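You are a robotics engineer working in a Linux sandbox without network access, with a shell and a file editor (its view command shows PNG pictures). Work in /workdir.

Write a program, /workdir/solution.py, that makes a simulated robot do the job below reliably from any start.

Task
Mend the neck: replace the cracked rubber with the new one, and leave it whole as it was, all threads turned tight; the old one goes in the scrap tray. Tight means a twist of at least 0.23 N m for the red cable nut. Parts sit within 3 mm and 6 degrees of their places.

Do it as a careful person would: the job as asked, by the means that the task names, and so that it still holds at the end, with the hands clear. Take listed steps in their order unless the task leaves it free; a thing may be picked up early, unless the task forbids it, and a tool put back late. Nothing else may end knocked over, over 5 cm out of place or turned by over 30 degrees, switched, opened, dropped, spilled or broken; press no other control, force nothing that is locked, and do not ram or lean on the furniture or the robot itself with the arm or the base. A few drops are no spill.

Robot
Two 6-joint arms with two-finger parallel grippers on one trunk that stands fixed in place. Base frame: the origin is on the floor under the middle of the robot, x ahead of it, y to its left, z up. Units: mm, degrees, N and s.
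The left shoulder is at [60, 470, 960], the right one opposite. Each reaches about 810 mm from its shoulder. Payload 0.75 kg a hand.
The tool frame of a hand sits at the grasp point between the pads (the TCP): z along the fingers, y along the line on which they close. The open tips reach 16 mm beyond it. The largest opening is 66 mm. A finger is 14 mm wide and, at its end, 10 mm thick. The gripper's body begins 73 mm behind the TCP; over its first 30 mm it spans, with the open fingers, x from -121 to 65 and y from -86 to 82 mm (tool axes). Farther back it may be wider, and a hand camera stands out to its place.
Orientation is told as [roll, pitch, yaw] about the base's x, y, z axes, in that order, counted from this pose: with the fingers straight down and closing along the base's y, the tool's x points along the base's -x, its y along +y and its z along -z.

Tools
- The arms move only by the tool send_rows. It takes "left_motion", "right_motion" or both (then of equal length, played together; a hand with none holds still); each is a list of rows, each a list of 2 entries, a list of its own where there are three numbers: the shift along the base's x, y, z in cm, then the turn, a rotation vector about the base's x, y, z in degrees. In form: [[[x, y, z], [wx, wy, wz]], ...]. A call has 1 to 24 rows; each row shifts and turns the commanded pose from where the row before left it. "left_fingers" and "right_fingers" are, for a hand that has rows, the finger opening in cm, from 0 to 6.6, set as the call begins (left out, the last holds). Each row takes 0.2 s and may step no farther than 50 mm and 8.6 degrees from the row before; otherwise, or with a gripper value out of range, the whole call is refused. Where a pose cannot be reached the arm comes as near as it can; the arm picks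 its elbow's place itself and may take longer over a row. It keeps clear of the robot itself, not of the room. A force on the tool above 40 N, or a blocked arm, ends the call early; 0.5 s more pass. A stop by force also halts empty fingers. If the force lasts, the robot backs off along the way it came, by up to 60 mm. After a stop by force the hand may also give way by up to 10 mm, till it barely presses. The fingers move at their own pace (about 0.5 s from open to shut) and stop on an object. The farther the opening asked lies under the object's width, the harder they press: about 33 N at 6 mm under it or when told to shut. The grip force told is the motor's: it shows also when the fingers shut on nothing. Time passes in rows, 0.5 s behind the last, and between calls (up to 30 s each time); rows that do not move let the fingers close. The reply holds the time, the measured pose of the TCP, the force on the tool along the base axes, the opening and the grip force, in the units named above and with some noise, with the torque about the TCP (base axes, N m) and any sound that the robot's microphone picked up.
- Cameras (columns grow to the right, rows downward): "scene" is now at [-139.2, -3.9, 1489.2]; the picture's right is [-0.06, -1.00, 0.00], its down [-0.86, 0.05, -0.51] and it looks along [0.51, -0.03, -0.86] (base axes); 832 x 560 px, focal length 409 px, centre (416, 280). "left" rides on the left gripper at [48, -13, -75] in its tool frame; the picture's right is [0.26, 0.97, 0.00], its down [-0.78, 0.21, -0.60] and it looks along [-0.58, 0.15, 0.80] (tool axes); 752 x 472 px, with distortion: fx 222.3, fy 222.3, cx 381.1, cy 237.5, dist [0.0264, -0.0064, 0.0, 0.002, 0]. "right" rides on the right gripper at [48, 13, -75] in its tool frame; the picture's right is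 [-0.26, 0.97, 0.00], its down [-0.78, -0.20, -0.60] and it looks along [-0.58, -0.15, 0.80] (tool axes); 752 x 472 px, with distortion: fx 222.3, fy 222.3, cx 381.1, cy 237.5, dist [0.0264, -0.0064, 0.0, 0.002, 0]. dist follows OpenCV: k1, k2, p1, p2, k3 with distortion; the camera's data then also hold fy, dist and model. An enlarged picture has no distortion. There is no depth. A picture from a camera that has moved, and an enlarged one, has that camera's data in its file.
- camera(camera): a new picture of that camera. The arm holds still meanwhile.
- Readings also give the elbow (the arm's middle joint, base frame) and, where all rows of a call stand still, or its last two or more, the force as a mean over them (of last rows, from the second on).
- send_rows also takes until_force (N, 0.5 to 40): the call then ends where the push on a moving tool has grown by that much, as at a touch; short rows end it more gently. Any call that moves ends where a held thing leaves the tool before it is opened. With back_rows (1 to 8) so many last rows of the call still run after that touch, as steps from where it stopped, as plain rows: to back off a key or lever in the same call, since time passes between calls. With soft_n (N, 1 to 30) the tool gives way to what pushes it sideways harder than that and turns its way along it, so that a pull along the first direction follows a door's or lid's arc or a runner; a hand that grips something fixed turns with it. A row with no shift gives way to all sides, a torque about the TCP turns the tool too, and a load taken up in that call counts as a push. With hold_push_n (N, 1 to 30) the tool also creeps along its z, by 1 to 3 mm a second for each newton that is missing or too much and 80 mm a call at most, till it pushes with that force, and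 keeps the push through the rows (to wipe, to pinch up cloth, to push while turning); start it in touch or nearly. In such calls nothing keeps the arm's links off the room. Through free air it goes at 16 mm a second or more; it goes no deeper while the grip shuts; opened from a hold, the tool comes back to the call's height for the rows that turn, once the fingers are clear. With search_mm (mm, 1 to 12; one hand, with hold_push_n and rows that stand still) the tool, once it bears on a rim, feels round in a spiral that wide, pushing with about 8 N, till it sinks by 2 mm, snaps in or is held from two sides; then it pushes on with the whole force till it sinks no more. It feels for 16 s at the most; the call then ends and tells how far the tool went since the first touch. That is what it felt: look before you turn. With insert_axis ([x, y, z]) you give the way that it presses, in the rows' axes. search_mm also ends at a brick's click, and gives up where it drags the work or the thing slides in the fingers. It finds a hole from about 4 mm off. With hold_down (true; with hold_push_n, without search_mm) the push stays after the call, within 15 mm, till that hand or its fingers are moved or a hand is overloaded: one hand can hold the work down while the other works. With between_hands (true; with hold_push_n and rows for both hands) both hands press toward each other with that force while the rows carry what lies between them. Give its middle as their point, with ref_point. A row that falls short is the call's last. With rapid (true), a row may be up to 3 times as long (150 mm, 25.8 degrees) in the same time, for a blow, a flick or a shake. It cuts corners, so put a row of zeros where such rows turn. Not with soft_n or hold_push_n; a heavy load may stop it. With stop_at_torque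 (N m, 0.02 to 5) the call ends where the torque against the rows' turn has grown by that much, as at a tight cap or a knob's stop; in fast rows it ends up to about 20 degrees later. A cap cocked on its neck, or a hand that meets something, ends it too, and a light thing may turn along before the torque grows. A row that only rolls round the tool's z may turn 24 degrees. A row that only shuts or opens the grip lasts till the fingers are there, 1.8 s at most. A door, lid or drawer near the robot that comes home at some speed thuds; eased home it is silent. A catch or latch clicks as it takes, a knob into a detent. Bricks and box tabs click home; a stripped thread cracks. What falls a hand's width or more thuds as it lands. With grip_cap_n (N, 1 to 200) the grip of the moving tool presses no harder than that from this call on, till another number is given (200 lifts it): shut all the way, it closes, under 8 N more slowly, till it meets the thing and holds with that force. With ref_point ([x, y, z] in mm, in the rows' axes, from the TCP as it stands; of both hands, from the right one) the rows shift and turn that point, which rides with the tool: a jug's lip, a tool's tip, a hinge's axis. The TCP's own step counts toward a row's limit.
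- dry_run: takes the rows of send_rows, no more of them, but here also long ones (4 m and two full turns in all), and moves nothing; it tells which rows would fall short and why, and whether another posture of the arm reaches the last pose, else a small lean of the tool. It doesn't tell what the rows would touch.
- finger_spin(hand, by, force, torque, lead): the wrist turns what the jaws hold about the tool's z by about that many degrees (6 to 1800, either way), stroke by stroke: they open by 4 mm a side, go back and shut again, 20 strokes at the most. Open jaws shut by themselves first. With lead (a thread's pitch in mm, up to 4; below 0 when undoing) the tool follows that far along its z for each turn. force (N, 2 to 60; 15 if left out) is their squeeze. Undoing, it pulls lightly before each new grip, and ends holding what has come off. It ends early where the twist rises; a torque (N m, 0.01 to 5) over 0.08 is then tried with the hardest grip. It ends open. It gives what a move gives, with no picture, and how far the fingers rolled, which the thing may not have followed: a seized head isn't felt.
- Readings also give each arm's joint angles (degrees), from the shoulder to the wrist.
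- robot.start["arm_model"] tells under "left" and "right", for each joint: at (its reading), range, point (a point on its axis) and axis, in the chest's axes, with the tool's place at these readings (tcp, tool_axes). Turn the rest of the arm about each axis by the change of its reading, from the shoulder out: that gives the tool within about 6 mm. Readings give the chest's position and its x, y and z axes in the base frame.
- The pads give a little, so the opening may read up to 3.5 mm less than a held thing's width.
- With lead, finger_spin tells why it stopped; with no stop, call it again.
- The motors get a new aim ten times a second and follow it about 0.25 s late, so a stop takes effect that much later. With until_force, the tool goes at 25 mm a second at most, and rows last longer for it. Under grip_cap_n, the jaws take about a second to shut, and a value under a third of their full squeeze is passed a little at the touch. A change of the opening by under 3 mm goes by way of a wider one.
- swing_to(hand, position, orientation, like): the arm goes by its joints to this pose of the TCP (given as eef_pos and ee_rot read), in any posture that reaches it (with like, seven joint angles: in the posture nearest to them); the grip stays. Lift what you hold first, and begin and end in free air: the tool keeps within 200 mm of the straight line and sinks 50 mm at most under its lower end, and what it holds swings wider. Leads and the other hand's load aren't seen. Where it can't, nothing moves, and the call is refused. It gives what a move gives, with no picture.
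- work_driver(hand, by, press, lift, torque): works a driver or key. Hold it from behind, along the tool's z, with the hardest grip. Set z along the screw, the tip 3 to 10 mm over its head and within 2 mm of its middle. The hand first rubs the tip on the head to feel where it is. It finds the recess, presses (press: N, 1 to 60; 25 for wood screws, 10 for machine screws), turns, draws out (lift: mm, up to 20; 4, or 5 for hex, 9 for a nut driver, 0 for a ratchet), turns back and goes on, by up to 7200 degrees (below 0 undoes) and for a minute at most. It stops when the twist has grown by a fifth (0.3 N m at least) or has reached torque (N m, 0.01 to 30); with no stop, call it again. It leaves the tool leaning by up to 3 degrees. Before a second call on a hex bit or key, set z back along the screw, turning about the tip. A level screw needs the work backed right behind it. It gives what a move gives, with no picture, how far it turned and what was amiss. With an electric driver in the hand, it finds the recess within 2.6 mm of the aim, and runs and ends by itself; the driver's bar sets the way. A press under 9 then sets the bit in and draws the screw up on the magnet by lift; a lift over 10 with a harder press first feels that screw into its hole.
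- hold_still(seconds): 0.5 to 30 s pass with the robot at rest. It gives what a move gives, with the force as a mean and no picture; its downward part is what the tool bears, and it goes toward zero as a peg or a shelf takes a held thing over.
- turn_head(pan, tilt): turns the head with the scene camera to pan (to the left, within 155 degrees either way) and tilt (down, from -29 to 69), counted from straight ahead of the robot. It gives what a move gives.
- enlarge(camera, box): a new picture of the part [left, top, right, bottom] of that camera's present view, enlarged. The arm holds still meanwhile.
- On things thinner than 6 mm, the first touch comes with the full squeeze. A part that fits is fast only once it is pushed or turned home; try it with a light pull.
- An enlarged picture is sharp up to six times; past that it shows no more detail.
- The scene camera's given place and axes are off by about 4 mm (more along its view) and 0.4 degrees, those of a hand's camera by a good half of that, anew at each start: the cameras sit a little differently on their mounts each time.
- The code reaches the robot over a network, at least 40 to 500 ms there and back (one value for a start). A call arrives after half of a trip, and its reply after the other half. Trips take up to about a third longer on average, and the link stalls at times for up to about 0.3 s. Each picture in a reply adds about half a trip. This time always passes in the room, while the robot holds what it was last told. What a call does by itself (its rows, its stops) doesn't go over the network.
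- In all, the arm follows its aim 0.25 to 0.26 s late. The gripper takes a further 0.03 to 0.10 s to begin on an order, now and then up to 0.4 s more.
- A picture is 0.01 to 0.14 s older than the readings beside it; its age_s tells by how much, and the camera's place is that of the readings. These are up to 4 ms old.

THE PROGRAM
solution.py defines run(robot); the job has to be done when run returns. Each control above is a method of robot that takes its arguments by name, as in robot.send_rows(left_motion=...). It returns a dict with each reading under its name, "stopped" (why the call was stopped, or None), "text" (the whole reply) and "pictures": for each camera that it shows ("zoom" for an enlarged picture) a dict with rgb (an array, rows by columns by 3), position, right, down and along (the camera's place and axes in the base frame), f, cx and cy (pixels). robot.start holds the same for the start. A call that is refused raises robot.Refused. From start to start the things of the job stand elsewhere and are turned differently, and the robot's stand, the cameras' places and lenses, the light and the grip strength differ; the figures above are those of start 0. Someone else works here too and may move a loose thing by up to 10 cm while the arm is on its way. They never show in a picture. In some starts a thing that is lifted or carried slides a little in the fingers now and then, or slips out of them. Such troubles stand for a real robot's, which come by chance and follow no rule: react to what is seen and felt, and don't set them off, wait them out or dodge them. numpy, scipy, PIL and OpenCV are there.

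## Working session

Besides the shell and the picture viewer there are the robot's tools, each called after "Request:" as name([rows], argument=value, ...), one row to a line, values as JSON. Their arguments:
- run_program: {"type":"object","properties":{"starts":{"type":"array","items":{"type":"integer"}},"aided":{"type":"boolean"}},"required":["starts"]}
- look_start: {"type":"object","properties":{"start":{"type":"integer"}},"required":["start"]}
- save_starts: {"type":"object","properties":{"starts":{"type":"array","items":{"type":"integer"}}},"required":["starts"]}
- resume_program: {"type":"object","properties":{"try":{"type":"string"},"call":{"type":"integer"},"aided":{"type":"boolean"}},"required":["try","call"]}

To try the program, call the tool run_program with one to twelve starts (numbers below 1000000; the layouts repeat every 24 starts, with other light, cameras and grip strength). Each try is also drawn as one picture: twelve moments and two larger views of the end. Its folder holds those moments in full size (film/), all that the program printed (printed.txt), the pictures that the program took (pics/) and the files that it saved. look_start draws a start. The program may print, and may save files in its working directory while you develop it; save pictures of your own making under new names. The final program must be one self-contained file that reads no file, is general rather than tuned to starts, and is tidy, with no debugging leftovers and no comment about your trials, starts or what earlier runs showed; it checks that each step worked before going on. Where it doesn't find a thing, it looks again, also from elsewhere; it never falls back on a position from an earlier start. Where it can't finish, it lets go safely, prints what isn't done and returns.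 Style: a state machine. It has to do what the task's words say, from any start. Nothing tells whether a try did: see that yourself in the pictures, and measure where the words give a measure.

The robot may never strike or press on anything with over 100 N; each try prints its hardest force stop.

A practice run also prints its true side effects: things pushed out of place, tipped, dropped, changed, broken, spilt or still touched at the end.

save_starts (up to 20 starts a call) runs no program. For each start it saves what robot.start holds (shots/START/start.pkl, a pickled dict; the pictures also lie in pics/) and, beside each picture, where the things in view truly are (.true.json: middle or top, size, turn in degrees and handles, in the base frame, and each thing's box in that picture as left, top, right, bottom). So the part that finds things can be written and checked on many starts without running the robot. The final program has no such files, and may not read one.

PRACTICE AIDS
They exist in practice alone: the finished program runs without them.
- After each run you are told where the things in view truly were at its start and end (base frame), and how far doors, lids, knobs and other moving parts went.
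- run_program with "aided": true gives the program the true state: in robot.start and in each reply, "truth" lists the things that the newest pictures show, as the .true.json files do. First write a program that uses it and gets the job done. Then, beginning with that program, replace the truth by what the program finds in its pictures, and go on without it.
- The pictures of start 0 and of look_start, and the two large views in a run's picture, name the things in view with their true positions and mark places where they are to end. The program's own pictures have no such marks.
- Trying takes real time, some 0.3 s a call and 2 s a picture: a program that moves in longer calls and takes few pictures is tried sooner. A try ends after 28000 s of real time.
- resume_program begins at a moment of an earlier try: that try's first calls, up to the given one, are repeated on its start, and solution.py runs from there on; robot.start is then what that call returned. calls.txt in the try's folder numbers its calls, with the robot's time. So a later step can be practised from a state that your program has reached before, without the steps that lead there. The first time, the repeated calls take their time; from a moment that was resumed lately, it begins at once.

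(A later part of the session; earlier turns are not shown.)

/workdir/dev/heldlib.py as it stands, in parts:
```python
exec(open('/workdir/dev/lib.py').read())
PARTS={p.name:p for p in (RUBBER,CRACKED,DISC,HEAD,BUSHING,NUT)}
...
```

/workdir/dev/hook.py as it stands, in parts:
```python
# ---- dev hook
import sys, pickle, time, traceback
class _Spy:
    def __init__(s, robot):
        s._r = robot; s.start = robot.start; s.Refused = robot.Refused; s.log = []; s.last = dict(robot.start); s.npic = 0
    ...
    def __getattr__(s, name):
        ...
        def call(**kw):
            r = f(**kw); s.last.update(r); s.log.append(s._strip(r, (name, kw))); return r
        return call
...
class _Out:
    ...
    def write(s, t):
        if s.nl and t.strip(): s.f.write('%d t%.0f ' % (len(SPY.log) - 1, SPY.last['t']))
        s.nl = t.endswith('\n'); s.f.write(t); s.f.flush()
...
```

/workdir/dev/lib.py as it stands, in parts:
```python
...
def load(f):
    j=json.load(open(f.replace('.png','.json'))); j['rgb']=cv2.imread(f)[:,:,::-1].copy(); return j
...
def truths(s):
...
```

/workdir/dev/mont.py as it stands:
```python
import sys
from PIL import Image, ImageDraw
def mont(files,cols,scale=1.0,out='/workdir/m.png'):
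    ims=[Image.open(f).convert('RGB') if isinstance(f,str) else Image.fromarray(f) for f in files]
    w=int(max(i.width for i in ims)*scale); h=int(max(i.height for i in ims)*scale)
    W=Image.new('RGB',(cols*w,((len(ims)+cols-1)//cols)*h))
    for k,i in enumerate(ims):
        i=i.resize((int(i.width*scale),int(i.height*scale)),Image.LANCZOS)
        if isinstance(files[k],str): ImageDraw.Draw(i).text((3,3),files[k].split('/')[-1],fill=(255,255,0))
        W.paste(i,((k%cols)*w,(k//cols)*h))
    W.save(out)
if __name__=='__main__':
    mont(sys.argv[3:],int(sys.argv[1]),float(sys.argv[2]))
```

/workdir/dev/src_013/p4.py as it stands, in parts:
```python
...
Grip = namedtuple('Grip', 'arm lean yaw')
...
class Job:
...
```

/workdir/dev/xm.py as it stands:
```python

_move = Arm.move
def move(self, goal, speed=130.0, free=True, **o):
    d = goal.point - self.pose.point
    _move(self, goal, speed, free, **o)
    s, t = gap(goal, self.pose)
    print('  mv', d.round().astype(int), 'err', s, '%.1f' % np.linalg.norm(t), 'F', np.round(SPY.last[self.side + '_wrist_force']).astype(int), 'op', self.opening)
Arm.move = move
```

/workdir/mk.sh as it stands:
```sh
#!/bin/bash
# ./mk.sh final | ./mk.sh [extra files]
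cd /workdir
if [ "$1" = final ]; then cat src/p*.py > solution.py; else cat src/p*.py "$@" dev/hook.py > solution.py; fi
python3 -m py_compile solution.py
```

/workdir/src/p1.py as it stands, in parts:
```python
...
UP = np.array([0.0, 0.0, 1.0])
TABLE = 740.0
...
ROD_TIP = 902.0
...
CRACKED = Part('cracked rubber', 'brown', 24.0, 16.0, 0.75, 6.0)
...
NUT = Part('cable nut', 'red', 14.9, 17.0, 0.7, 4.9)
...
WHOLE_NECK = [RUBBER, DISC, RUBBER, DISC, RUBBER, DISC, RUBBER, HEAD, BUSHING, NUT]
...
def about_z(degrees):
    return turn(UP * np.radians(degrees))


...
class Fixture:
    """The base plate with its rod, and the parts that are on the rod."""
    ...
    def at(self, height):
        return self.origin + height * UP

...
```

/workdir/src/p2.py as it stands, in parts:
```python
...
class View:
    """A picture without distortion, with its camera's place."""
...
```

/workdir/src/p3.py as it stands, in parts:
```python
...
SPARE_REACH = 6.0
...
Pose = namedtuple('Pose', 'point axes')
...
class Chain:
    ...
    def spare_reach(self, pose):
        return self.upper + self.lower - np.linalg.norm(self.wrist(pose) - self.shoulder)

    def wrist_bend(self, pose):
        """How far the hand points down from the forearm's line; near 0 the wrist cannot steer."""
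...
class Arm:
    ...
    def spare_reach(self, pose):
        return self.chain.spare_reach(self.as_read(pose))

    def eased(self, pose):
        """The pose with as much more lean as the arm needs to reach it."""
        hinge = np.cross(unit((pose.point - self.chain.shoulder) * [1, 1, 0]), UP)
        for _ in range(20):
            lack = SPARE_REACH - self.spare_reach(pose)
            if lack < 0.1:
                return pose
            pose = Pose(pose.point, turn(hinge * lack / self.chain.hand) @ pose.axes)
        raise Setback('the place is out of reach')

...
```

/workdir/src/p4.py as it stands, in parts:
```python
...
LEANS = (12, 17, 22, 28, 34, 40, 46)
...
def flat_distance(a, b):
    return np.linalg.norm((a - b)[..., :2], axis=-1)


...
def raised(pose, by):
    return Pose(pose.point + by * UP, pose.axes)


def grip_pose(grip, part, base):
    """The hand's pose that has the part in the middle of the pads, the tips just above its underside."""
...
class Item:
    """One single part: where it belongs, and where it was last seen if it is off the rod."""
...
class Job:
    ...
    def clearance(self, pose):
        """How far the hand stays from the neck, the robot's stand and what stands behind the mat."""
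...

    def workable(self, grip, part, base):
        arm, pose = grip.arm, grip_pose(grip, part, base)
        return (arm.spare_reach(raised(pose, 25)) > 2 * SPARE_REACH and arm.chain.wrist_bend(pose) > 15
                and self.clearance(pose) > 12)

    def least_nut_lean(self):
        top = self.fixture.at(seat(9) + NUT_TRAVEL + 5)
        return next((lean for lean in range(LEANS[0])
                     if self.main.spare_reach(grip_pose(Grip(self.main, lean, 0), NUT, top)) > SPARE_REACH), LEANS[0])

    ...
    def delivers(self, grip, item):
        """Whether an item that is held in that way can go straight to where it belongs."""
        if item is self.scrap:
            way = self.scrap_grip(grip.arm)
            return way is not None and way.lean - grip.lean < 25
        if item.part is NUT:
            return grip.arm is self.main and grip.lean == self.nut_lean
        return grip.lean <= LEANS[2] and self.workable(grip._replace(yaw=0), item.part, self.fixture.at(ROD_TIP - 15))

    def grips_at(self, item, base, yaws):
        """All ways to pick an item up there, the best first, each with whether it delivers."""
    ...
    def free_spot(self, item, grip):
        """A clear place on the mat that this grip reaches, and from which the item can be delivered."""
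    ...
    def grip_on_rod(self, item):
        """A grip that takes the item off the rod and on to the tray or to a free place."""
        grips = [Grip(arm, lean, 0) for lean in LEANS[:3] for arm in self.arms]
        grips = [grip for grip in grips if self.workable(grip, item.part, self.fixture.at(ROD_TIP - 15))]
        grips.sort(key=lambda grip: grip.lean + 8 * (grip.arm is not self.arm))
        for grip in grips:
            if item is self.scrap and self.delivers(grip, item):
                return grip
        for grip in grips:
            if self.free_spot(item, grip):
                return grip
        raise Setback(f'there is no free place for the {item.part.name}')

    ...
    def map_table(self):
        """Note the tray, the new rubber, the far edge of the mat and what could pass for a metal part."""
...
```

```bash
cd /workdir && sed -n 400,760p src/p4.py
```

```text
        self.hold = Pose((self.fixture.at(self.nut_height) - start.point) @ start.axes, UP @ start.axes)
        self.fixture.parts.pop()
        return True

    # ------------------------------------------------------------ the states

    def survey(self):
        for arm in self.arms:
            self.park(arm)
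        for pan, tilt in ((0, 50), (25, 50), (-25, 50), (0, 35)):
            self.robot.turn_head(pan=pan, tilt=tilt)
            whole = View(self.robot.camera(camera='scene')['pictures']['scene'])
            place, score = spot_neck(whole, [480, 0], 400)
            if score > 0.6:
                break
        else:
            raise Setback('the neck is not in sight')
        corners = whole.pixel(place + box_points((-230, 280), (-330, 330), [TABLE]))
        size = whole.labels.shape[::-1]
        self.scene_box = np.r_[np.clip(corners.min(0), 0, size), np.clip(corners.max(0), 0, size)].astype(int).tolist()
        view = self.scene_picture()
        place = spot_neck(view, place, 30)[0]
        yaw = plate_yaw(view, place)
        for freedom in (3, 0.3):
            fixture = Fixture(place, yaw, WHOLE_NECK)
            moved, share = register(view, fixture_outline(fixture), fixture.at(830), np.eye(3),
                                    [8, 8, 8, 0.3, 0.3, freedom], (10, 6, 3, 2))
            yaw -= np.degrees(turn_vector(moved.axes.T @ view.axes)[2])
        toward = unit((moved.eye - place) * [1, 1, 0])
        wall = np.array([RUBBER.radius * about_z(a) @ toward + z * UP for z in (2, 4, 6) for a in range(-50, 51, 10)])
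        brown = {level: moved.share(fixture.at(seat(level)) + wall, 'brown')
                 for level, part in enumerate(WHOLE_NECK) if part is RUBBER}
        level = max(brown, key=brown.get)
        note('survey', place, yaw, share, brown)
        if share < 0.5 or brown[level] < 0.3:
            raise Setback('the cracked rubber cannot be made out')
        fixture.parts[level] = CRACKED
        self.fixture, self.overview = fixture, moved
        self.items = [Item(part, k) for k, part in enumerate(WHOLE_NECK)]
        self.scrap, self.new = Item(CRACKED, level), self.items[level]
        self.main = min(self.arms, key=lambda arm: flat_distance(arm.chain.shoulder, place))
        self.map_table()
        return self.calibrate

    def map_table(self):
        """Note the tray, the new rubber, the far edge of the mat and what could pass for a metal part."""
        view, origin = self.overview, self.fixture.origin
        self.lookalikes = []
        self.look_for_tray(view, origin, 400)
        self.look_for(view, self.new, origin, 300)
        places = grid(origin, 400, 10)
        self.lookalikes = places[spot_part(view.without_solids(self.fixture.solids()), DISC, places) > 0.4, 0]
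        ys, xs = origin[1] + np.arange(-300, 301, 20), origin[0] + np.arange(60, 400, 4)
        cells = np.stack(np.broadcast_arrays(xs, ys[:, None], TABLE), -1)
        mat = view.share(cells[:, :, None], 'mat') > 0
        ends = np.where(mat, xs, 0).max(1)
        ends = np.array([ends[max(k - 2, 0):k + 3].max() for k in range(len(ends))])
        self.back_wall = ys, np.where(ends > 0, ends, xs[-1])
        note('wall', self.back_wall[1] - int(origin[0]), len(self.lookalikes))

    def calibrate(self):
        """Let each hand find its camera's mounting and its true pose, the main arm last."""
        for arm in sorted(self.arms, key=lambda arm: arm is self.main):
            if arm in self.calibrated:
                continue
            away = (self.fixture.origin - arm.chain.shoulder) * [1, 1, 0]
            back = max(np.linalg.norm(away) - 580, 0) + 15 * (self.setbacks.total() % 3)
            point = self.fixture.at(980) - back * unit(away)
            arm.fingers(FULL_OPENING)
            self.travel(arm, Pose(point, arm.facing(point, 12)))
            if not arm.calibrate():
                raise Setback('the fingers cannot be made out')
            view = self.sight_neck(arm, first=True)
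            if self.new.base is None:
                self.look_for(view, self.new, self.fixture.origin, 250)
            self.calibrated.append(arm)
        self.nut_lean = self.least_nut_lean()
        note('nut style', self.nut_lean)
        self.item = self.new
        return self.plan if self.new.base is not None else self.search

    def plan(self):
        on_rod = self.fixture.parts
        if not self.tray_in_sight and not self.scrapped:
            return self.search_tray
        if CRACKED in on_rod:
            self.item = self.scrap if on_rod[-1] is CRACKED else self.items[len(on_rod) - 1]
            return self.undo_nut if on_rod[-1] is NUT else self.take_off
        if not self.scrapped:
            self.item = self.scrap
            return self.fetch
        if len(on_rod) < len(WHOLE_NECK):
            self.item = self.items[len(on_rod)]
            return self.fetch
        return self.check if self.tight else self.tighten

    def undo_nut(self):
        self.reach_for_nut()
        for _ in range(20):
            self.regrip_nut(-STROKE / 2)
            self.turn_nut(STROKE)
            if self.nut_height > seat(9) + NUT_TRAVEL - 0.3 and self.nut_comes_off():
                return self.carry
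        raise Setback('the nut does not come off')

    def take_off(self):
        part, base = self.item.part, self.fixture.at(seat(self.item.level))
        self.grip = self.grip_on_rod(self.item)
        offset = self.top_part_offset(self.hover(self.grip.arm, opening_for(part), self.grip.lean))
        if offset is None:
            raise Setback(f'the {part.name} is not on top of the neck')
        self.pick(base + offset * [1, 1, 0])
        self.fixture.parts.pop()
        self.lift()
        return self.carry

    def carry(self):
        """Choose where the held item goes next."""
        item = self.item
        due = item is self.scrap or (self.scrapped and item.level == len(self.fixture.parts))
        if not due or not self.delivers(self.grip, item):
            return self.lay_down
        return self.drop_in_tray if item is self.scrap else self.put_on

    def lay_down(self):
        arm, part, way = self.arm, self.item.part, self.free_spot(self.item, self.grip)
        if way is None:
            raise Setback('there is no free place on the mat')
        spot, grip = way
        self.travel(arm, grip_pose(grip, part, spot))
        view = arm.look()
        self.sight_held(view)
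        floor = spot + ring(np.linspace(8, part.radius + 8, 3), 0, 16)
        view = view.without_solids(self.held_solids(), 8)
        note('lay', part.name, spot, arm.side, grip[1:], view.share(floor, 'mat'), view.in_sight(floor))
        if view.share(floor, 'mat') < 0.9 and view.in_sight(floor) > 0.5:
            self.spoiled.append(spot)
            raise Setback('something lies in that place')
        pose = self.resting_at(spot, grip_pose(grip, part, spot).axes)
        arm.move(raised(pose, 12), 110)
        if self.lower(pose) > 7:
            self.spoiled.append(spot)
            raise Setback(f'the {part.name} met something')
        self.item.base = np.r_[self.held_pose().point[:2], TABLE]
        self.release()
        self.rise(arm)
        return self.plan

    def drop_in_tray(self):
        arm = self.arm
        for _ in range(3):
            grip, was = self.scrap_grip(arm), self.tray[0]
            if grip is None:
                return self.lay_down
            self.travel(arm, grip_pose(grip, CRACKED, was))
            view = arm.look(WIDE).without_solids(self.held_solids() + self.fixture.solids(), 8)
            if not self.look_for_tray(view, was, 200):
                return self.lay_down
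            if flat_distance(self.tray[0], was) < 15:
                break
        pose = self.resting_at(self.tray[0] + TRAY_FLOOR * UP, grip_pose(grip, CRACKED, self.tray[0]).axes)
        arm.settle(raised(pose, 32), 3, 110)
        if self.lower(raised(pose, 2)) > 9:
            raise Setback('the cracked rubber met the rim of the tray')
        self.release(8)
        self.scrap.base, self.scrapped = None, True
        self.rise(arm)
        return self.plan

    def fetch(self):
        item, part = self.item, self.item.part
        if item.base is None:
            return self.search
        ways = self.grips_at(item, item.base, range(-75, 76, 15))
        if not ways:
            raise Setback(f'the {part.name} is out of reach')
        self.grip = ways[0][0]
        pose, was = grip_pose(self.grip, part, item.base), item.base
        note('fetch', part.name, item.base, self.grip.arm.side, self.grip[1:])
        self.travel(self.grip.arm, pose)
        self.arm.fingers(opening_for(part))
        self.arm.move(raised(pose, 50), 130)
        view = self.arm.look()
        if not self.look_for(view, item, was, 120):
            return self.search
        if flat_distance(item.base, was) > 20:
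            return self.fetch
        base, _, share = fit_part(view, part, item.base, np.eye(3), [5, 5, 2, 1, 1, 0.1], (14, 9, 5, 3, 2), self.fixture)
        note('fit', base, share)
        if share < 0.5:
            raise Setback(f'the {part.name} does not lie as it should')
        self.pick(base)
        self.lift()
        item.base = None
        return self.carry

    def search(self):
        item = self.item
        item.base = None
        if not any(self.look_for(view, item, self.fixture.origin, 330) for view in self.views_all_round()):
            raise Setback(f'the {item.part.name} is nowhere to be seen')
        if item is self.scrap and self.tray and box_distance(item.base, *self.tray, TRAY_HALF) < -15:
            item.base, self.scrapped = None, True
        return self.plan

    def search_tray(self):
        if not any(self.look_for_tray(view, self.fixture.origin, 400) for view in self.views_all_round()):
            raise Setback('the scrap tray is nowhere to be seen')
        return self.plan

    def put_on(self):
        arm, part, rod = self.arm, self.item.part, self.fixture
        place = seat(self.item.level) + (NUT_TRAVEL if part is NUT else 0)
        axes = arm.facing(rod.origin, self.grip.lean)
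        self.travel(arm, Pose(rod.origin, arm.facing(rod.origin, max(self.grip.lean, LEANS[0]))))
        seen = self.sight_held(self.sight_neck(arm))
        above = self.carrying_to(rod.at(ROD_TIP + 3), axes)
        slid = np.linalg.norm(above.point - grip_pose(self.grip._replace(yaw=0), part, rod.at(ROD_TIP + 3)).point)
        tipped, leaning = (np.degrees(np.arccos(min((a @ self.hold.axes)[2], 1))) for a in (axes, above.axes))
        if not seen or slid > 7 or tipped > 12 or leaning > 3:
            note('bad hold', seen, slid, tipped, leaning)
            return self.lay_down
        arm.settle(above, 1.5, 60)
        entered = self.carrying_to(rod.at(max(ROD_TIP - 13, place - 4)), axes)
        arm.wriggle(entered, 2.2)
        depth = ROD_TIP - self.held_pose().point[2]
        note('wriggle', part.name, depth, arm.pose.point - entered.point)
        if depth < (3.5 if part is NUT else 6):
            raise Setback(f'the {part.name} missed the rod')
        if part is NUT:
            self.nut_height = place
        elif self.lower(self.carrying_to(rod.at(place), axes), 50) > 6:
            raise Setback(f'the {part.name} stuck on the rod')
        self.release()
        rod.parts.append(part)
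        offset = self.top_part_offset(self.hover(arm, arm.opening, max(self.grip.lean, LEANS[0])))
        if offset is None or abs(offset[2]) > 3:
            raise Setback(f'the {part.name} does not sit in its place')
        return self.plan

    def tighten(self):
        """Turn the nut down till a quick stroke and then a slow one are both stopped by the twist."""
        self.reach_for_nut()
        twist = TWISTS[min(self.setbacks['tighten', self.item], len(TWISTS) - 1)]
        stalled = False
        for stroke in range(int((self.nut_height - seat(9)) / PITCH * 360 / STROKE) + 8):
            self.regrip_nut(STROKE / 2)
            if stalled and self.turn_nut(-60, 3, twist):
                self.tight = True
                self.release()
                self.rise(self.arm)
                return self.plan
            if not self.threaded:
                self.arm.move(raised(self.arm.pose, -3), 30, free=False)
            stalled = self.turn_nut(-STROKE / 2 - self.nut_roll(), twist=twist)
            if not self.threaded and stroke == 2:
                if self.nut_comes_off():
                    raise Setback('the thread has not taken')
                self.threaded = True
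        raise Setback('the nut does not get tight')

    def check(self):
        self.nut_height = seat(9)
        offset = self.top_part_offset(self.hover(self.main, opening_for(NUT)))
        if offset is None or abs(offset[2]) > 2.5:
            self.tight = False
            raise Setback('the nut does not sit in its place')
        view = self.new_overview()
        places = grid(self.tray[0], 35, 3)
        score = view.share(places + ring((10, 15, 20), TRAY_FLOOR + CRACKED.height), 'brown').max()
        note('scrap', score)
        if score < 0.5:
            self.scrapped = False
            raise Setback('the cracked rubber is not in the tray')
        print('The neck is mended and the cracked rubber lies in the scrap tray.')
        return None

    def recover(self):
        """Get the hand clear after a setback."""
        if self.fixture is None:
            return self.survey
        if len(self.calibrated) < len(self.arms):
            return self.calibrate
        if self.holding():
            self.lift()
            return self.carry
        if self.hold:
            self.item.base = None
        self.release()
        self.rise(self.arm)
        return self.take_stock

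    def take_stock(self):
        """Find out whether the item at hand is on the rod: a part that was lost may have fallen onto it."""
        item, fixture = self.item, self.fixture
        if item.base is not None or len(fixture.parts) - item.level not in (0, 1):
            return self.plan
        yaw = (0, 25, -25)[self.setbacks.total() % 3]
        below = fixture.parts[:item.level]
        for parts in (below + [item.part], below):
            fixture.parts = parts
            try:
                offset = self.top_part_offset(self.hover(self.main, FULL_OPENING, yaw=yaw))
            except Setback:
                continue
            if offset is not None:
                return self.search if parts is below else self.plan
        raise Setback(f'it cannot be made out whether the {item.part.name} is on the rod')

    def give_up(self):
        """Let go safely and tell what is not done."""
        with contextlib.suppress(Setback, self.robot.Refused):
            if self.holding():
                self.lay_down()
        with contextlib.suppress(Setback, self.robot.Refused):
            if self.holding():
                self.arm.move(at_height(self.arm.pose, TABLE + TIP), 25, free=False, until_force=12)
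        for arm in sorted(self.arms, key=lambda arm: arm is not self.arm):
            with contextlib.suppress(Setback, self.robot.Refused):
                arm.fingers(FULL_OPENING)
                self.park(arm)
        parts = self.fixture.parts if self.fixture else [CRACKED]
        undone = [text for text, done in (('the cracked rubber is not in the scrap tray', self.scrapped),
                                          ('the neck is not whole with the new rubber', parts == WHOLE_NECK),
                                          ('the nut is not tight', self.tight)) if not done]
        print('Not done:', '; '.join(undone) or 'the result could not be checked')
        return None

    def after_setback(self, state, trouble):
        print(f'Setback in {state.__name__}: {trouble}')
        step = state.__name__, self.item
        self.setbacks[step] += 1
        hopeless = self.setbacks[step] >= MOST_IN_A_ROW or self.setbacks.total() >= MOST_SETBACKS
        return self.give_up if hopeless else self.recover


def note(*words):
    print(*[round(float(w), 2) if isinstance(w, float) else w for w in words])


def run(robot):
    job = Job(robot)
    state = job.survey
    while state:
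        note('==', state.__name__)
        try:
            state = state()
        except (Setback, robot.Refused) as trouble:
            state = job.after_setback(state, trouble)
```

```bash
cd /workdir && python3 - <<'E'
s=open('dev/hook.py').read()
s=s.replace("""            r = f(**kw); s.last.update(r)""","""            if s.last['t'] > LIMIT: raise RuntimeError('time limit')
            r = f(**kw); s.last.update(r)""")
s=s.replace("import sys, pickle, time, traceback\n","import sys, pickle, time, traceback\nLIMIT = 1500\n")
open('dev/hook.py','w').write(s)
E
./mk.sh dev/xm.py && cat dev/replay.py && cat dev/lib.py && ls shots/0 shots/0/pics && cat shots/0/pics/*scene*.true.json | head -c 2500
```

```text
"""Offline replay of a run with its own code: yields the in-hand views etc."""
import pickle,glob,json,cv2,numpy as np,sys,io,contextlib
class Done(BaseException): pass
class Fake:
    class Refused(Exception): pass
    def __init__(s,d,upto=None):
        s.L=pickle.load(open(d+'/log.pkl','rb')); s.i=0; s.upto=upto or len(s.L)-1
        s.files=[f for f in sorted(glob.glob(d+'/pics/*.png')) if not f.split('/')[-1].startswith('000_')]; s.k=0
        s.start=dict(s.L[0]); s.start['pictures']={c:dict(p,rgb=cv2.imread(f'{d}/pics/000_{c}.png')[:,:,::-1].copy()) for c,p in s.L[0]['pics'].items()}
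    def __getattr__(s,name):
        def call(**kw):
            if s.i>=s.upto: raise Done()
            s.i+=1; e=dict(s.L[s.i]); assert e['call'][0]==name,(s.i,name,e['call'][0])
            e['pictures']={}
            for c,p in e['pics'].items():
                e['pictures'][c]=dict(p,rgb=cv2.imread(s.files[s.k])[:,:,::-1].copy()); s.k+=1
            return e
        return call
def replay(d,patch=None,upto=None):
    src=open(d+'/solution.py').read(); src=src[:src.index('# ---- dev hook')]
    if '_move = Arm.move' in src: src=src[:src.index('_move = Arm.move')]
    G={'__name__':'sol'}; exec(compile(src,d,'exec'),G); r=Fake(d,upto)
    if patch: patch(G,r)
    try:
        with contextlib.redirect_stdout(io.StringIO()): G['run'](r)
    except Done: pass
    return G,r
import json,glob,pickle,sys,time
sys.path.insert(0,'/workdir/dev')
from mont import mont
for _f in sorted(glob.glob('/workdir/src/p*.py')): exec(compile(open(_f).read(),_f,'exec'))
np.set_printoptions(precision=1,suppress=True,linewidth=200)
def load(f):
    j=json.load(open(f.replace('.png','.json'))); j['rgb']=cv2.imread(f)[:,:,::-1].copy(); return j
PAL=np.array([c[0] for c in COLOURS.values()]+[(255,0,255)],np.uint8)
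def truths(s):
    T={}
    for f in glob.glob(f'/workdir/shots/{s%24}/pics/*.true.json'):
        for t in json.load(open(f))['things']:
            c=t.get('centre',t.get('top'))
            if t['name']=='rubber' and c[2]>760: continue
            T[t['name']]=np.array(c)
    return T
shots/0:
pics
start.pkl

shots/0/pics:
000_left.json
000_left.png
000_left.true.json
000_right.json
000_right.png
000_right.true.json
000_scene.json
000_scene.png
000_scene.true.json
{"time_s": 0.0, "things": [{"name": "rubber", "centre": [435.0, 123.0, 780.0], "size": [48.0, 48.0, 16.0], "yaw": -90.0, "tilt": 0, "foot_top_z": [772.0, 788.0], "box": [333, 222, 354, 231]}, {"name": "neck disc", "centre": [435.0, 123.0, 792.0], "size": [57.0, 57.0, 9.0], "yaw": -90.0, "tilt": 0, "foot_top_z": [788.0, 797.0], "box": [328, 210, 355, 228]}, {"name": "rubber", "centre": [435.0, 123.0, 805.0], "size": [48.0, 48.0, 16.0], "yaw": -90.0, "tilt": 0, "foot_top_z": [797.0, 813.0], "box": [331, 215, 352, 223]}, {"name": "neck disc", "centre": [435.0, 123.0, 817.0], "size": [57.0, 57.0, 9.0], "yaw": -90.0, "tilt": 0, "foot_top_z": [813.0, 822.0], "box": [326, 204, 353, 221]}, {"name": "rubber", "centre": [555.0, 186.0, 748.0], "size": [48.0, 48.0, 16.0], "yaw": 151.0, "tilt": 0, "foot_top_z": [740.0, 756.0], "box": [309, 181, 325, 200]}, {"name": "neck disc", "centre": [435.0, 123.0, 842.0], "size": [57.0, 57.0, 9.0], "yaw": -90.0, "tilt": 0, "foot_top_z": [838.0, 847.0], "box": [323, 195, 352, 213]}, {"name": "rubber", "centre": [435.0, 123.0, 855.0], "size": [48.0, 48.0, 16.0], "yaw": -90.0, "tilt": 0, "foot_top_z": [847.0, 863.0], "box": [327, 198, 349, 208]}, {"name": "blue head plate", "centre": [435.0, 123.0, 869.0], "size": [57.0, 57.0, 12.0], "yaw": -90.0, "tilt": 0, "foot_top_z": [863.0, 875.0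], "box": [321, 180, 350, 205]}, {"name": "cable bushing", "centre": [435.0, 123.0, 882.0], "size": [22.0, 22.0, 14.0], "yaw": -90.0, "tilt": 0, "foot_top_z": [875.0, 889.0], "box": [329, 185, 340, 194]}, {"name": "red cable nut", "centre": [435.0, 123.0, 897.0], "size": [30.0, 30.0, 17.0], "yaw": -90.0, "tilt": 0, "foot_top_z": [888.0, 905.0], "box": [325, 173, 341, 188]}, {"name": "cracked rubber", "centre": [435.0, 123.0, 830.0], "size": [48.0, 48.0, 16.0], "yaw": -90.0, "tilt": 0, "foot_top_z": [822.0, 838.0], "box": [329, 206, 351, 216]}, {"name": "neck scrap", "top": [475.0, -22.0, 744.0], "size": [94.0, 114.0], "yaw": -90.0}, {"name": "load cell", "centre": [469.0, 423.0, 758.0], "size": [52.0, 60.0, 36.0], "yaw": -90.0, "tilt": 0, "foot_top_z": [740.0, 776.0], "box": [195, 208, 225, 236]}, {"name": "brown mailer right inner wall", "centre": [329.0, 440.0, 741.0], "handles": [[329.0, 424.0, 741.0]], "moves": "turns", "axis": [-1.0, 0.0, 0.0], "pivot": [329.0, 464.0, 741.0], "now": -0.0, "shut_open": [90.0, 0.0], "box": [176, 262, 208, 296]}, {"name": "brown mailer right wall top", "centre": [329.0, 467.0, 741.0], "moves": "turns", "axis": [-1.0, 
```

```bash
cd /workdir && cat > dev/plan_sim.py <<'E'
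exec(open('/workdir/dev/lib.py').read())
note=lambda *a:None
class R:
    def __init__(s,st): s.start=st
for s in map(int,sys.argv[1:]):
    st=pickle.load(open(f'/workdir/shots/{s}/start.pkl','rb')); T=truths(s)
    j=Job(R(st)); t0=time.time()
    neck=T['red cable nut']*[1,1,0]
    j.fixture=Fixture(neck,0,WHOLE_NECK); j.fixture.parts[4]=CRACKED
    v=View(st['pictures']['scene'])
    # synthetic top view: real labels where known
    j.overview=v
    j.items=[Item(p,k) for k,p in enumerate(WHOLE_NECK)]; j.scrap,j.new=Item(CRACKED,4),j.items[4]
    j.main=min(j.arms,key=lambda a:flat_distance(a.chain.shoulder,neck))
    j.map_table()
    if 'rubber' in T: j.new.base=np.r_[T['rubber'][:2],TABLE]
    if 'neck scrap' in T: j.tray=Pose(T['neck scrap']*[1,1,0],about_z(90))
    j.arm=j.main; j.nut_lean=j.least_nut_lean()
    out=[f'{s} {neck[:2]} {j.main.side[0]} nut{j.nut_lean}']
    f=lambda g:f'{g.arm.side[0]}{g.lean}/{g.yaw}'
    try:
        for item in j.items[:4:-1]:
            g=Grip(j.main,j.nut_lean,0) if item.part is NUT else j.grip_on_rod(item)
            j.arm=g.arm
            w=j.free_spot(item,g)
            if w is None: out.append('NOSPOT'); continue
            item.base=w[0]; out.append(f'{f(w[1])}{(w[0]-neck)[:2].astype(int).tolist()}'.replace(' ',''))
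        g=j.grip_on_rod(j.scrap); out.append('| scrap '+f(g)+str(j.delivers(g,j.scrap))[0])
        if j.new.base is not None:
            ways=j.grips_at(j.new,j.new.base,range(-75,76,15))
            out.append('new '+(f(ways[0][0])+str(ways[0][1])[0] if ways else 'NONE'))
            if ways and not ways[0][1]: w=j.free_spot(j.new,ways[0][0]); out.append('relay '+str(w and f(w[1])))
        j.new.base=None
        for item in j.items[5:]:
            if item.base is None: continue
            ways=j.grips_at(item,item.base,range(-75,76,15)); j.arm=ways[0][0].arm
            out.append(f(ways[0][0])+str(ways[0][1])[0]); item.base=None
    except Setback as e: out.append(str(e))
    print(' '.join(out),'%.0fs'%(time.time()-t0))
E
python3 dev/plan_sim.py 0 1 3 5 7 9 11 13 14 16 17 20 22 2>&1 | tail -30
```

```text
0 [435. 123.] l nut0 l0/0[90,120] there is no free place for the bushing 1s
1 [435.  73.] l nut0 l0/0[70,130] there is no free place for the bushing 1s
3 [485.  73.] l nut1 l1/0[-60,140] there is no free place for the bushing 1s
5 [485. 123.] l nut0 l0/0[-10,150] there is no free place for the bushing 1s
7 [385. -27.] r nut0 r0/-30[-60,-140] there is no free place for the bushing 1s
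9 [435.  23.] l nut2 l2/0[-30,150] there is no free place for the bushing 1s
11 [385. -27.] r nut0 r0/0[90,-120] there is no free place for the bushing 1s
13 [435.  23.] l nut2 l2/0[50,140] there is no free place for the bushing 1s
14 [435. -27.] r nut1 r1/0[-60,-150] there is no free place for the bushing 1s
16 [385. -27.] r nut0 r0/-30[-60,-140] there is no free place for the bushing 1s
17 [ 385. -127.] r nut0 r0/0[-60,-150] there is no free place for the bushing 1s
20 [435. -77.] r nut0 r0/0[-60,-150] there is no free place for the bushing 1s
22 [435.  23.] l nut2 l2/0[-20,150] there is no free place for the bushing 1s
```

```bash
cd /workdir && python3 - <<'E'
s=open('src/p4.py').read()
s=s.replace("""    def workable(self, grip, part, base):
        arm, pose = grip.arm, grip_pose(grip, part, base)
        return (arm.spare_reach(raised(pose, 25)) > 2 * SPARE_REACH and arm.chain.wrist_bend(pose) > 15
                and self.clearance(pose) > 12)
""","""    def workable(self, grip, part, base):
        pose = grip_pose(grip, part, base)
        return grip.arm.reaches(pose) and self.clearance(pose) > 12

    def reaches_rod(self, grip, part):
        return grip.arm.reaches(grip_pose(grip._replace(yaw=0), part, self.fixture.at(ROD_TIP - 15)))
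""")
s=s.replace("return grip.lean <= LEANS[2] and self.workable(grip._replace(yaw=0), item.part, self.fixture.at(ROD_TIP - 15))","return grip.lean <= LEANS[2] and self.reaches_rod(grip, item.part)")
s=s.replace("grips = [grip for grip in grips if self.workable(grip, item.part, self.fixture.at(ROD_TIP - 15))]","grips = [grip for grip in grips if self.reaches_rod(grip, item.part)]")
open('src/p4.py','w').write(s)
s=open('src/p3.py').read()
s=s.replace("""    def eased(self, pose):""","""    def reaches(self, pose):
        \"\"\"Whether the arm can work at that pose and a little above it.\"\"\"
        above = Pose(pose.point + 25 * UP, pose.axes)
        return self.spare_reach(above) > 2 * SPARE_REACH and self.chain.wrist_bend(pose) > 15

    def eased(self, pose):""")
open('src/p3.py','w').write(s)
E
python3 dev/plan_sim.py $(seq 0 23) 2>&1 | tail -30
```

```text
0 [435. 123.] l nut0 l0/0[90,120] l12/0[40,140] l12/0[-120,-90] l12/0[-20,150] l12/0[-120,90] | scrap l12/0T new l12/-15T l12/0T l12/0T l12/0T l12/0T l0/0T 1s
1 [435.  73.] l nut0 l0/0[70,130] l12/0[20,150] l12/0[-50,140] l12/0[-120,100] l12/0[-100,-110] | scrap l12/0F new l12/30T l12/0T l12/0T l12/0T l12/0T l0/0T 4s
2 [435.  73.] l nut0 l0/0[10,150] l12/0[60,140] l12/0[-120,-90] l12/-30[-120,90] l12/0[-120,10] | scrap l12/0F new l12/15T l12/0T l12/-15T l12/0T l12/0T l0/0T 1s
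3 [485.  73.] l nut1 l1/0[-60,140] l12/0[-10,150] l12/0[-120,90] l12/0[-150,20] l12/0[-140,-60] | scrap l12/0F new l12/0T l12/0T l12/0T l12/0T l12/0T l1/0T 1s
4 [435. 123.] l nut0 l0/0[90,120] l12/0[40,140] l12/0[-120,-90] l12/0[-20,150] l12/0[-120,90] | scrap l12/0T new l12/-75T l12/0T l12/0T l12/0T l12/0T l0/0T 1s
5 [485. 123.] l nut0 l0/0[-10,150] l12/0[-120,90] l12/0[-150,30] l12/0[-140,-50] l12/0[60,130] | scrap l12/0F new l12/0T l12/0T l12/0T l12/0T l12/0T l0/0T 1s
6 [485.  73.] l nut1 l1/0[0,150] l12/0[-50,140] l12/0[-110,100] l12/0[-150,30] l12/0[-140,-50] | scrap l12/0F new l12/0T l12/0T l12/0T l12/0T l12/0T l1/0T 1s
7 [385. -27.] r nut0 r0/-30[-60,-140] r12/-55[-90,-100] r12/0[-70,130] r12/-30[-80,-200] l12/0[110,100] | scrap r12/0T new l12/0T l12/0T r12/-15T r12/0T r12/-45T r0/-15T 1s
8 [435. 123.] l nut0 l0/0[60,140] l12/0[10,150] l12/0[-120,-90] l12/0[-50,140] l12/0[-120,90] | scrap l12/0T new l12/-15T l12/0T l12/0T l12/0T l12/0T l0/0T 1s
9 [435.  23.] l nut2 l2/0[-30,150] l12/0[20,150] l12/0[80,130] l12/0[-120,40] l12/0[-120,-90] | scrap r17/0T new l12/-45T l12/0T l12/0T l12/0T l12/0T l2/0T 1s
10 [435. 123.] l nut0 l0/0[-110,-100] l12/0[-120,90] l12/0[-60,140] l12/0[20,150] l12/0[-80,-160] | scrap l12/0T new l12/-30T l12/0T l12/0T l12/0T l12/0T l0/0T 1s
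11 [385. -27.] r nut0 r0/0[90,-120] r12/0[40,-140] r12/0[-30,-150] r12/-55[-90,-100] r12/0[80,-190] | scrap r12/0T new l12/-15T r12/0T r12/-45T r12/0T r12/0T r0/0T 1s
12 [435. 123.] l nut0 l0/0[90,120] l12/0[40,140] l12/0[-120,90] l12/0[-20,150] l12/0[-80,-120] | scrap l12/0T new l12/-30T l12/0T l12/0T l12/0T l12/0T l0/0T 1s
13 [435.  23.] l nut2 l2/0[50,140] l12/0[100,110] l12/0[-120,-90] l12/0[-120,30] l12/0[120,170] | scrap l12/0T new r28/0F relay r28/0 l12/0T l12/0T l12/0T l12/0T l2/0T 1s
14 [435. -27.] r nut1 r1/0[-60,-150] r12/0[-100,-110] r12/0[-120,90] r12/30[-130,-60] r12/0[-120,-180] | scrap r12/0T new l17/0T r12/0T r12/30T r12/0T r12/0T r1/0T 1s
15 [435. 123.] l nut0 l0/0[0,150] l12/0[-50,140] l12/0[90,120] l12/0[-100,110] l12/0[-120,-90] | scrap l12/0T new l12/0T l12/0T l12/0T l12/0T l12/0T l0/0T 1s
16 [385. -27.] r nut0 r0/-30[-60,-140] r12/0[130,-70] r12/30[-80,110] r12/0[170,-120] r12/-30[200,-190] | scrap r12/0T new l12/0T r12/-30T r12/0T r12/30T r12/0T r0/-15T 1s
17 [ 385. -127.] r nut0 r0/0[-60,-150] r12/0[-70,130] r12/0[-10,150] r12/0[100,110] r22/0[170,80] | scrap r12/0T new l46/-30F relay l46/-55 r22/0T r12/0T r12/0T r12/0T r0/0T 1s
18 [435.  73.] l nut0 l0/0[-50,140] l12/0[0,150] l12/0[70,130] l12/0[-120,-90] l12/0[-120,10] | scrap l12/0F new l12/15T l12/0T l12/0T l12/0T l12/0T l0/0T 1s
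19 [435. 123.] l nut0 l0/0[-120,-90] l12/0[-120,90] l12/0[-60,140] l12/0[20,150] l12/-30[90,120] | scrap l12/0T new l12/-45T l12/-30T l12/0T l12/0T l12/0T l0/0T 1s
20 [435. -77.] r nut0 r0/0[-60,-150] r12/0[-100,-110] r12/0[-120,90] r12/30[-130,-60] r12/0[-50,140] | scrap r12/0T new l12/0F relay l12/0 r12/0T r12/30T r12/0T r12/0T r0/0T 1s
21 [435. 123.] l nut0 l0/0[-50,140] l12/0[-100,110] l12/0[90,120] l12/0[-120,-90] l12/55[-140,60] | scrap l12/0T new l12/-15T l12/45T l12/0T l12/0T l12/0T l0/0T 1s
22 [435.  23.] l nut2 l2/0[-20,150] l12/0[-80,130] l12/-30[-130,80] l12/0[-120,-90] l12/-30[-130,0] | scrap r17/0T new l12/0T l12/-30T l12/0T l12/-30T l12/0T l2/0T 1s
23 [435. 123.] l nut0 l0/0[0,150] l12/0[-50,140] l12/0[-110,100] l12/0[-120,-90] l12/0[70,120] | scrap l12/0T new l12/0T l12/0T l12/0T l12/0T l12/0T l0/0T 1s
```

```bash
cd /workdir && ./mk.sh dev/xm.py
```

```text
(no output)
```

Request:
run_program(starts=[17,13,7], aided=true)

```text
start 17: the program ran to its end; ended at 798 s after 431 calls; force stops 0; side effects: none; picture: runs/014_start17/film.png
truly, at the start (base frame, mm): rubber middle [385.0, -127.0, 780.0], turned -90.0 degrees; neck disc middle [385.0, -127.0, 792.0], turned -90.0 degrees; rubber middle [385.0, -127.0, 805.0], turned -90.0 degrees; neck disc middle [385.0, -127.0, 817.0], turned -90.0 degrees; rubber middle [495.0, -92.0, 748.0], turned 129.0 degrees; neck disc middle [385.0, -127.0, 842.0], turned -90.0 degrees; rubber middle [385.0, -127.0, 855.0], turned -90.0 degrees; blue head plate middle [385.0, -127.0, 869.0], turned -90.0 degrees; cable bushing middle [385.0, -127.0, 882.0], turned -90.0 degrees; red cable nut middle [385.0, -127.0, 897.0], turned -90.0 degrees; cracked rubber middle [385.0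, -127.0, 830.0], turned -90.0 degrees; neck scrap top [425.0, -272.0, 744.0], turned -90.0 degrees; scrap tray middle [425.0, -272.0, 752.0], turned -90.0 degrees; brown mailer right inner wall middle [279.0, 190.0, 741.0], turned to -0.0 degrees (shut 90.0, open 0.0); load cell middle [419.0, 173.0, 758.0], turned -90.0 degrees; brown mailer right wall top middle [279.0, 217.0, 741.0], turned to -0.0 degrees (shut 90.0, open 0.0)
truly, at the end (base frame, mm): rubber middle [385.0, -127.0, 780.0], turned -90.0 degrees; neck disc middle [385.0, -127.0, 792.0], turned -90.0 degrees; rubber middle [385.0, -127.0, 804.0], turned -90.0 degrees; neck disc middle [385.0, -127.0, 817.0], turned -90.0 degrees; rubber middle [385.0, -128.0, 829.0], turned 63.0 degrees; neck disc middle [385.0, -128.0, 842.0], turned -90.0 degrees; rubber middle [385.0, -128.0, 854.0], turned -90.0 degrees; blue head plate middle [385.0, -127.0, 868.0], turned -90.0 degrees; cable bushing middle [385.0, -127.0, 881.0], turned -94.0 degrees; red cable nut middle [385.0, -127.0, 897.0], turned -128.0 degrees; cracked rubber middle [423.0, -278.0, 752.0], turned -109.0 degrees; neck scrap top [426.0, -271.0, 744.0], turned -90.0 degrees; brown mailer left front ear middle [212.0, 431.0, 741.0], turned to -0.0 degrees (shut 90.0, open 0.0); brown mailer left outer wall middle [279.0, 441.0, 741.0], turned to -0.0 degrees (shut 90.0, open 0.0); brown mailer front wall middle [210.0, 343.0, 741.0], turned to 0.0 degrees (shut 90.0, open 0.0); brown mailer middle [279.0, 343.0, 741.0], turned -90.0 degrees
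truly, parts that move: brown mailer right inner wall turns from 90 (shut) to 0 (open) degrees: -0 at the start, -0 to -0 on the way, -0 at the end; brown mailer right wall top turns from 90 (shut) to 0 (open) degrees: -0 at the start, -0 to -0 on the way, -0 at the end; brown mailer left front ear turns from 90 (shut) to 0 (open) degrees: -0 at the start, -0 to -0 on the way, -0 at the end; brown mailer left outer wall turns from 90 (shut) to 0 (open) degrees: -0 at the start, -0 to -0 on the way, -0 at the end; brown mailer front wall turns from 90 (shut) to 0 (open) degrees: 0 at the start, 0 to 0 on the way, 0 at the end; brown mailer right outer wall turns from 90 (shut) to 0 (open) degrees: -0 at the start, -0 to -0 on the way, -0 at the end; brown mailer right back ear turns from 90 (shut) to 0 (open) degrees: 0 at the start, 0 to 0 on the way, 0 at the end; brown mailer right lid wing turns from 90 (shut) to 0 (open) degrees: 0 at the start, 0 to 0 on the way, 0 at the end
429 t798 scrap 1.0
429 t798 The neck is mended and the cracked rubber lies in the scrap tray.

start 13: the program ran to its end; ended at 781 s after 421 calls; force stops 0; side effects: none; picture: runs/014_start13/film.png
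truly, at the start (base frame, mm): rubber middle [435.0, 23.0, 780.0], turned -90.0 degrees; neck disc middle [435.0, 23.0, 792.0], turned -90.0 degrees; rubber middle [435.0, 23.0, 805.0], turned -90.0 degrees; neck disc middle [435.0, 23.0, 817.0], turned -90.0 degrees; rubber middle [581.0, -46.0, 748.0], turned 122.0 degrees; neck disc middle [435.0, 23.0, 842.0], turned -90.0 degrees; rubber middle [435.0, 23.0, 855.0], turned -90.0 degrees; blue head plate middle [435.0, 23.0, 869.0], turned -90.0 degrees; cable bushing middle [435.0, 23.0, 882.0], turned -90.0 degrees; red cable nut middle [435.0, 23.0, 897.0], turned -90.0 degrees; cracked rubber middle [435.0, 23.0, 830.0], turned -90.0 degrees; neck scrap top [376.0, 150.0, 744.0], turned -5.0 degrees; scrap tray middle [376.0, 150.0, 752.0], turned -5.0 degrees; brown mailer right inner wall middle [329.0, 340.0, 741.0], turned to -0.0 degrees (shut 90.0, open 0.0); brown mailer right wall top middle [329.0, 367.0, 741.0], turned to -0.0 degrees (shut 90.0, open 0.0); load cell middle [469.0, 323.0, 758.0], turned -90.0 degrees
truly, at the end (base frame, mm): rubber middle [435.0, 23.0, 780.0], turned -90.0 degrees; neck disc middle [435.0, 23.0, 792.0], turned -90.0 degrees; rubber middle [435.0, 23.0, 805.0], turned -90.0 degrees; neck disc middle [435.0, 23.0, 817.0], turned -90.0 degrees; rubber middle [436.0, 22.0, 830.0], turned 135.0 degrees; neck disc middle [435.0, 23.0, 842.0], turned -89.0 degrees; rubber middle [435.0, 22.0, 855.0], turned -90.0 degrees; blue head plate middle [436.0, 23.0, 869.0], turned -90.0 degrees; cable bushing middle [435.0, 23.0, 882.0], turned -89.0 degrees; red cable nut middle [435.0, 23.0, 897.0], turned 145.0 degrees; cracked rubber middle [376.0, 154.0, 752.0],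 turned -64.0 degrees; neck scrap top [376.0, 150.0, 744.0], turned -5.0 degrees; brown mailer right front ear middle [262.0, 404.0, 741.0], turned to -0.0 degrees (shut 90.0, open 0.0); brown mailer right outer wall middle [329.0, 395.0, 741.0], turned to -0.0 degrees (shut 90.0, open 0.0); brown mailer right wall top middle [329.0, 367.0, 741.0], turned to -0.0 degrees (shut 90.0, open 0.0); brown mailer right inner wall middle [329.0, 340.0, 741.0], turned to -0.0 degrees (shut 90.0, open 0.0)
truly, parts that move: brown mailer right inner wall turns from 90 (shut) to 0 (open) degrees: -0 at the start, -0 to -0 on the way, -0 at the end; brown mailer right wall top turns from 90 (shut) to 0 (open) degrees: -0 at the start, -0 to -0 on the way, -0 at the end; brown mailer right front ear turns from 90 (shut) to 0 (open) degrees: -0 at the start, -0 to -0 on the way, -0 at the end; brown mailer right outer wall turns from 90 (shut) to 0 (open) degrees: -0 at the start, -0 to -0 on the way, -0 at the end; brown mailer front wall turns from 90 (shut) to 0 (open) degrees: 0 at the start, 0 to 0 on the way, 0 at the end; brown mailer right lid wing turns from 90 (shut) to 0 (open) degrees: 0 at the start, 0 to 0 on the way, 0 at the end
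420 t780   mv [-182  374  137] err [-3.3  1.   5.5] 1.7 F [-1  1 -1] op 65.6
421 t781 Not done: the neck is not whole with the new rubber; the nut is not tight

start 7: the program ran to its end; ended at 803 s after 412 calls; force stops 0; side effects: none; picture: runs/014_start7/film.png
truly, at the start (base frame, mm): rubber middle [385.0, -27.0, 780.0], turned -90.0 degrees; neck disc middle [385.0, -27.0, 792.0], turned -90.0 degrees; rubber middle [385.0, -27.0, 805.0], turned -90.0 degrees; neck disc middle [385.0, -27.0, 817.0], turned -90.0 degrees; rubber middle [413.0, 95.0, 748.0], turned 48.0 degrees; neck disc middle [385.0, -27.0, 842.0], turned -90.0 degrees; rubber middle [385.0, -27.0, 855.0], turned -90.0 degrees; blue head plate middle [385.0, -27.0, 869.0], turned -90.0 degrees; cable bushing middle [385.0, -27.0, 882.0], turned -90.0 degrees; red cable nut middle [385.0, -27.0, 897.0], turned -90.0 degrees; cracked rubber middle [385.0, -27.0, 830.0], turned -90.0 degrees; neck scrap top [425.0, -172.0, 744.0], turned -90.0 degrees; scrap tray middle [425.0, -172.0, 752.0], turned -90.0 degrees; load cell middle [419.0, 273.0, 758.0], turned -90.0 degrees; brown mailer right inner wall middle [279.0, 290.0, 741.0], turned to -0.0 degrees (shut 90.0, open 0.0); brown mailer right wall top middle [279.0, 317.0, 741.0], turned to -0.0 degrees (shut 90.0, open 0.0)
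truly, at the end (base frame, mm): rubber middle [385.0, -27.0, 780.0], turned -90.0 degrees; neck disc middle [385.0, -27.0, 792.0], turned -90.0 degrees; rubber middle [385.0, -27.0, 804.0], turned -90.0 degrees; neck disc middle [385.0, -27.0, 817.0], turned -90.0 degrees; rubber middle [385.0, -27.0, 829.0], turned 37.0 degrees; neck disc middle [386.0, -27.0, 842.0], turned -93.0 degrees; rubber middle [385.0, -27.0, 854.0], turned -115.0 degrees; blue head plate middle [386.0, -27.0, 868.0], turned -90.0 degrees; cable bushing middle [385.0, -28.0, 881.0], turned -100.0 degrees; red cable nut middle [385.0, -27.0, 897.0], turned 19.0 degrees; cracked rubber middle [424.0, -170.0, 752.0], turned -104.0 degrees; neck scrap top [425.0, -172.0, 744.0], turned -90.0 degrees; brown mailer right front ear middle [212.0, 354.0, 741.0], turned to -0.0 degrees (shut 90.0, open 0.0); brown mailer front wall middle [211.0, 443.0, 741.0], turned to 0.0 degrees (shut 90.0, open 0.0); brown mailer middle [279.0, 443.0, 741.0], turned -90.0 degrees; brown mailer right outer wall middle [279.0, 345.0, 741.0], turned to -0.0 degrees (shut 90.0, open 0.0)
truly, parts that move: brown mailer right inner wall turns from 90 (shut) to 0 (open) degrees: -0 at the start, -0 to -0 on the way, -0 at the end; brown mailer right wall top turns from 90 (shut) to 0 (open) degrees: -0 at the start, -0 to -0 on the way, -0 at the end; brown mailer right front ear turns from 90 (shut) to 0 (open) degrees: -0 at the start, -0 to -0 on the way, -0 at the end; brown mailer right outer wall turns from 90 (shut) to 0 (open) degrees: -0 at the start, -0 to -0 on the way, -0 at the end; brown mailer front wall turns from 90 (shut) to 0 (open) degrees: 0 at the start, 0 to 0 on the way, 0 at the end; brown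 mailer right lid wing turns from 90 (shut) to 0 (open) degrees: 0 at the start, 0 to 0 on the way, 0 at the end
411 t803 scrap 1.0
411 t803 The neck is mended and the cracked rubber lies in the scrap tray.
```

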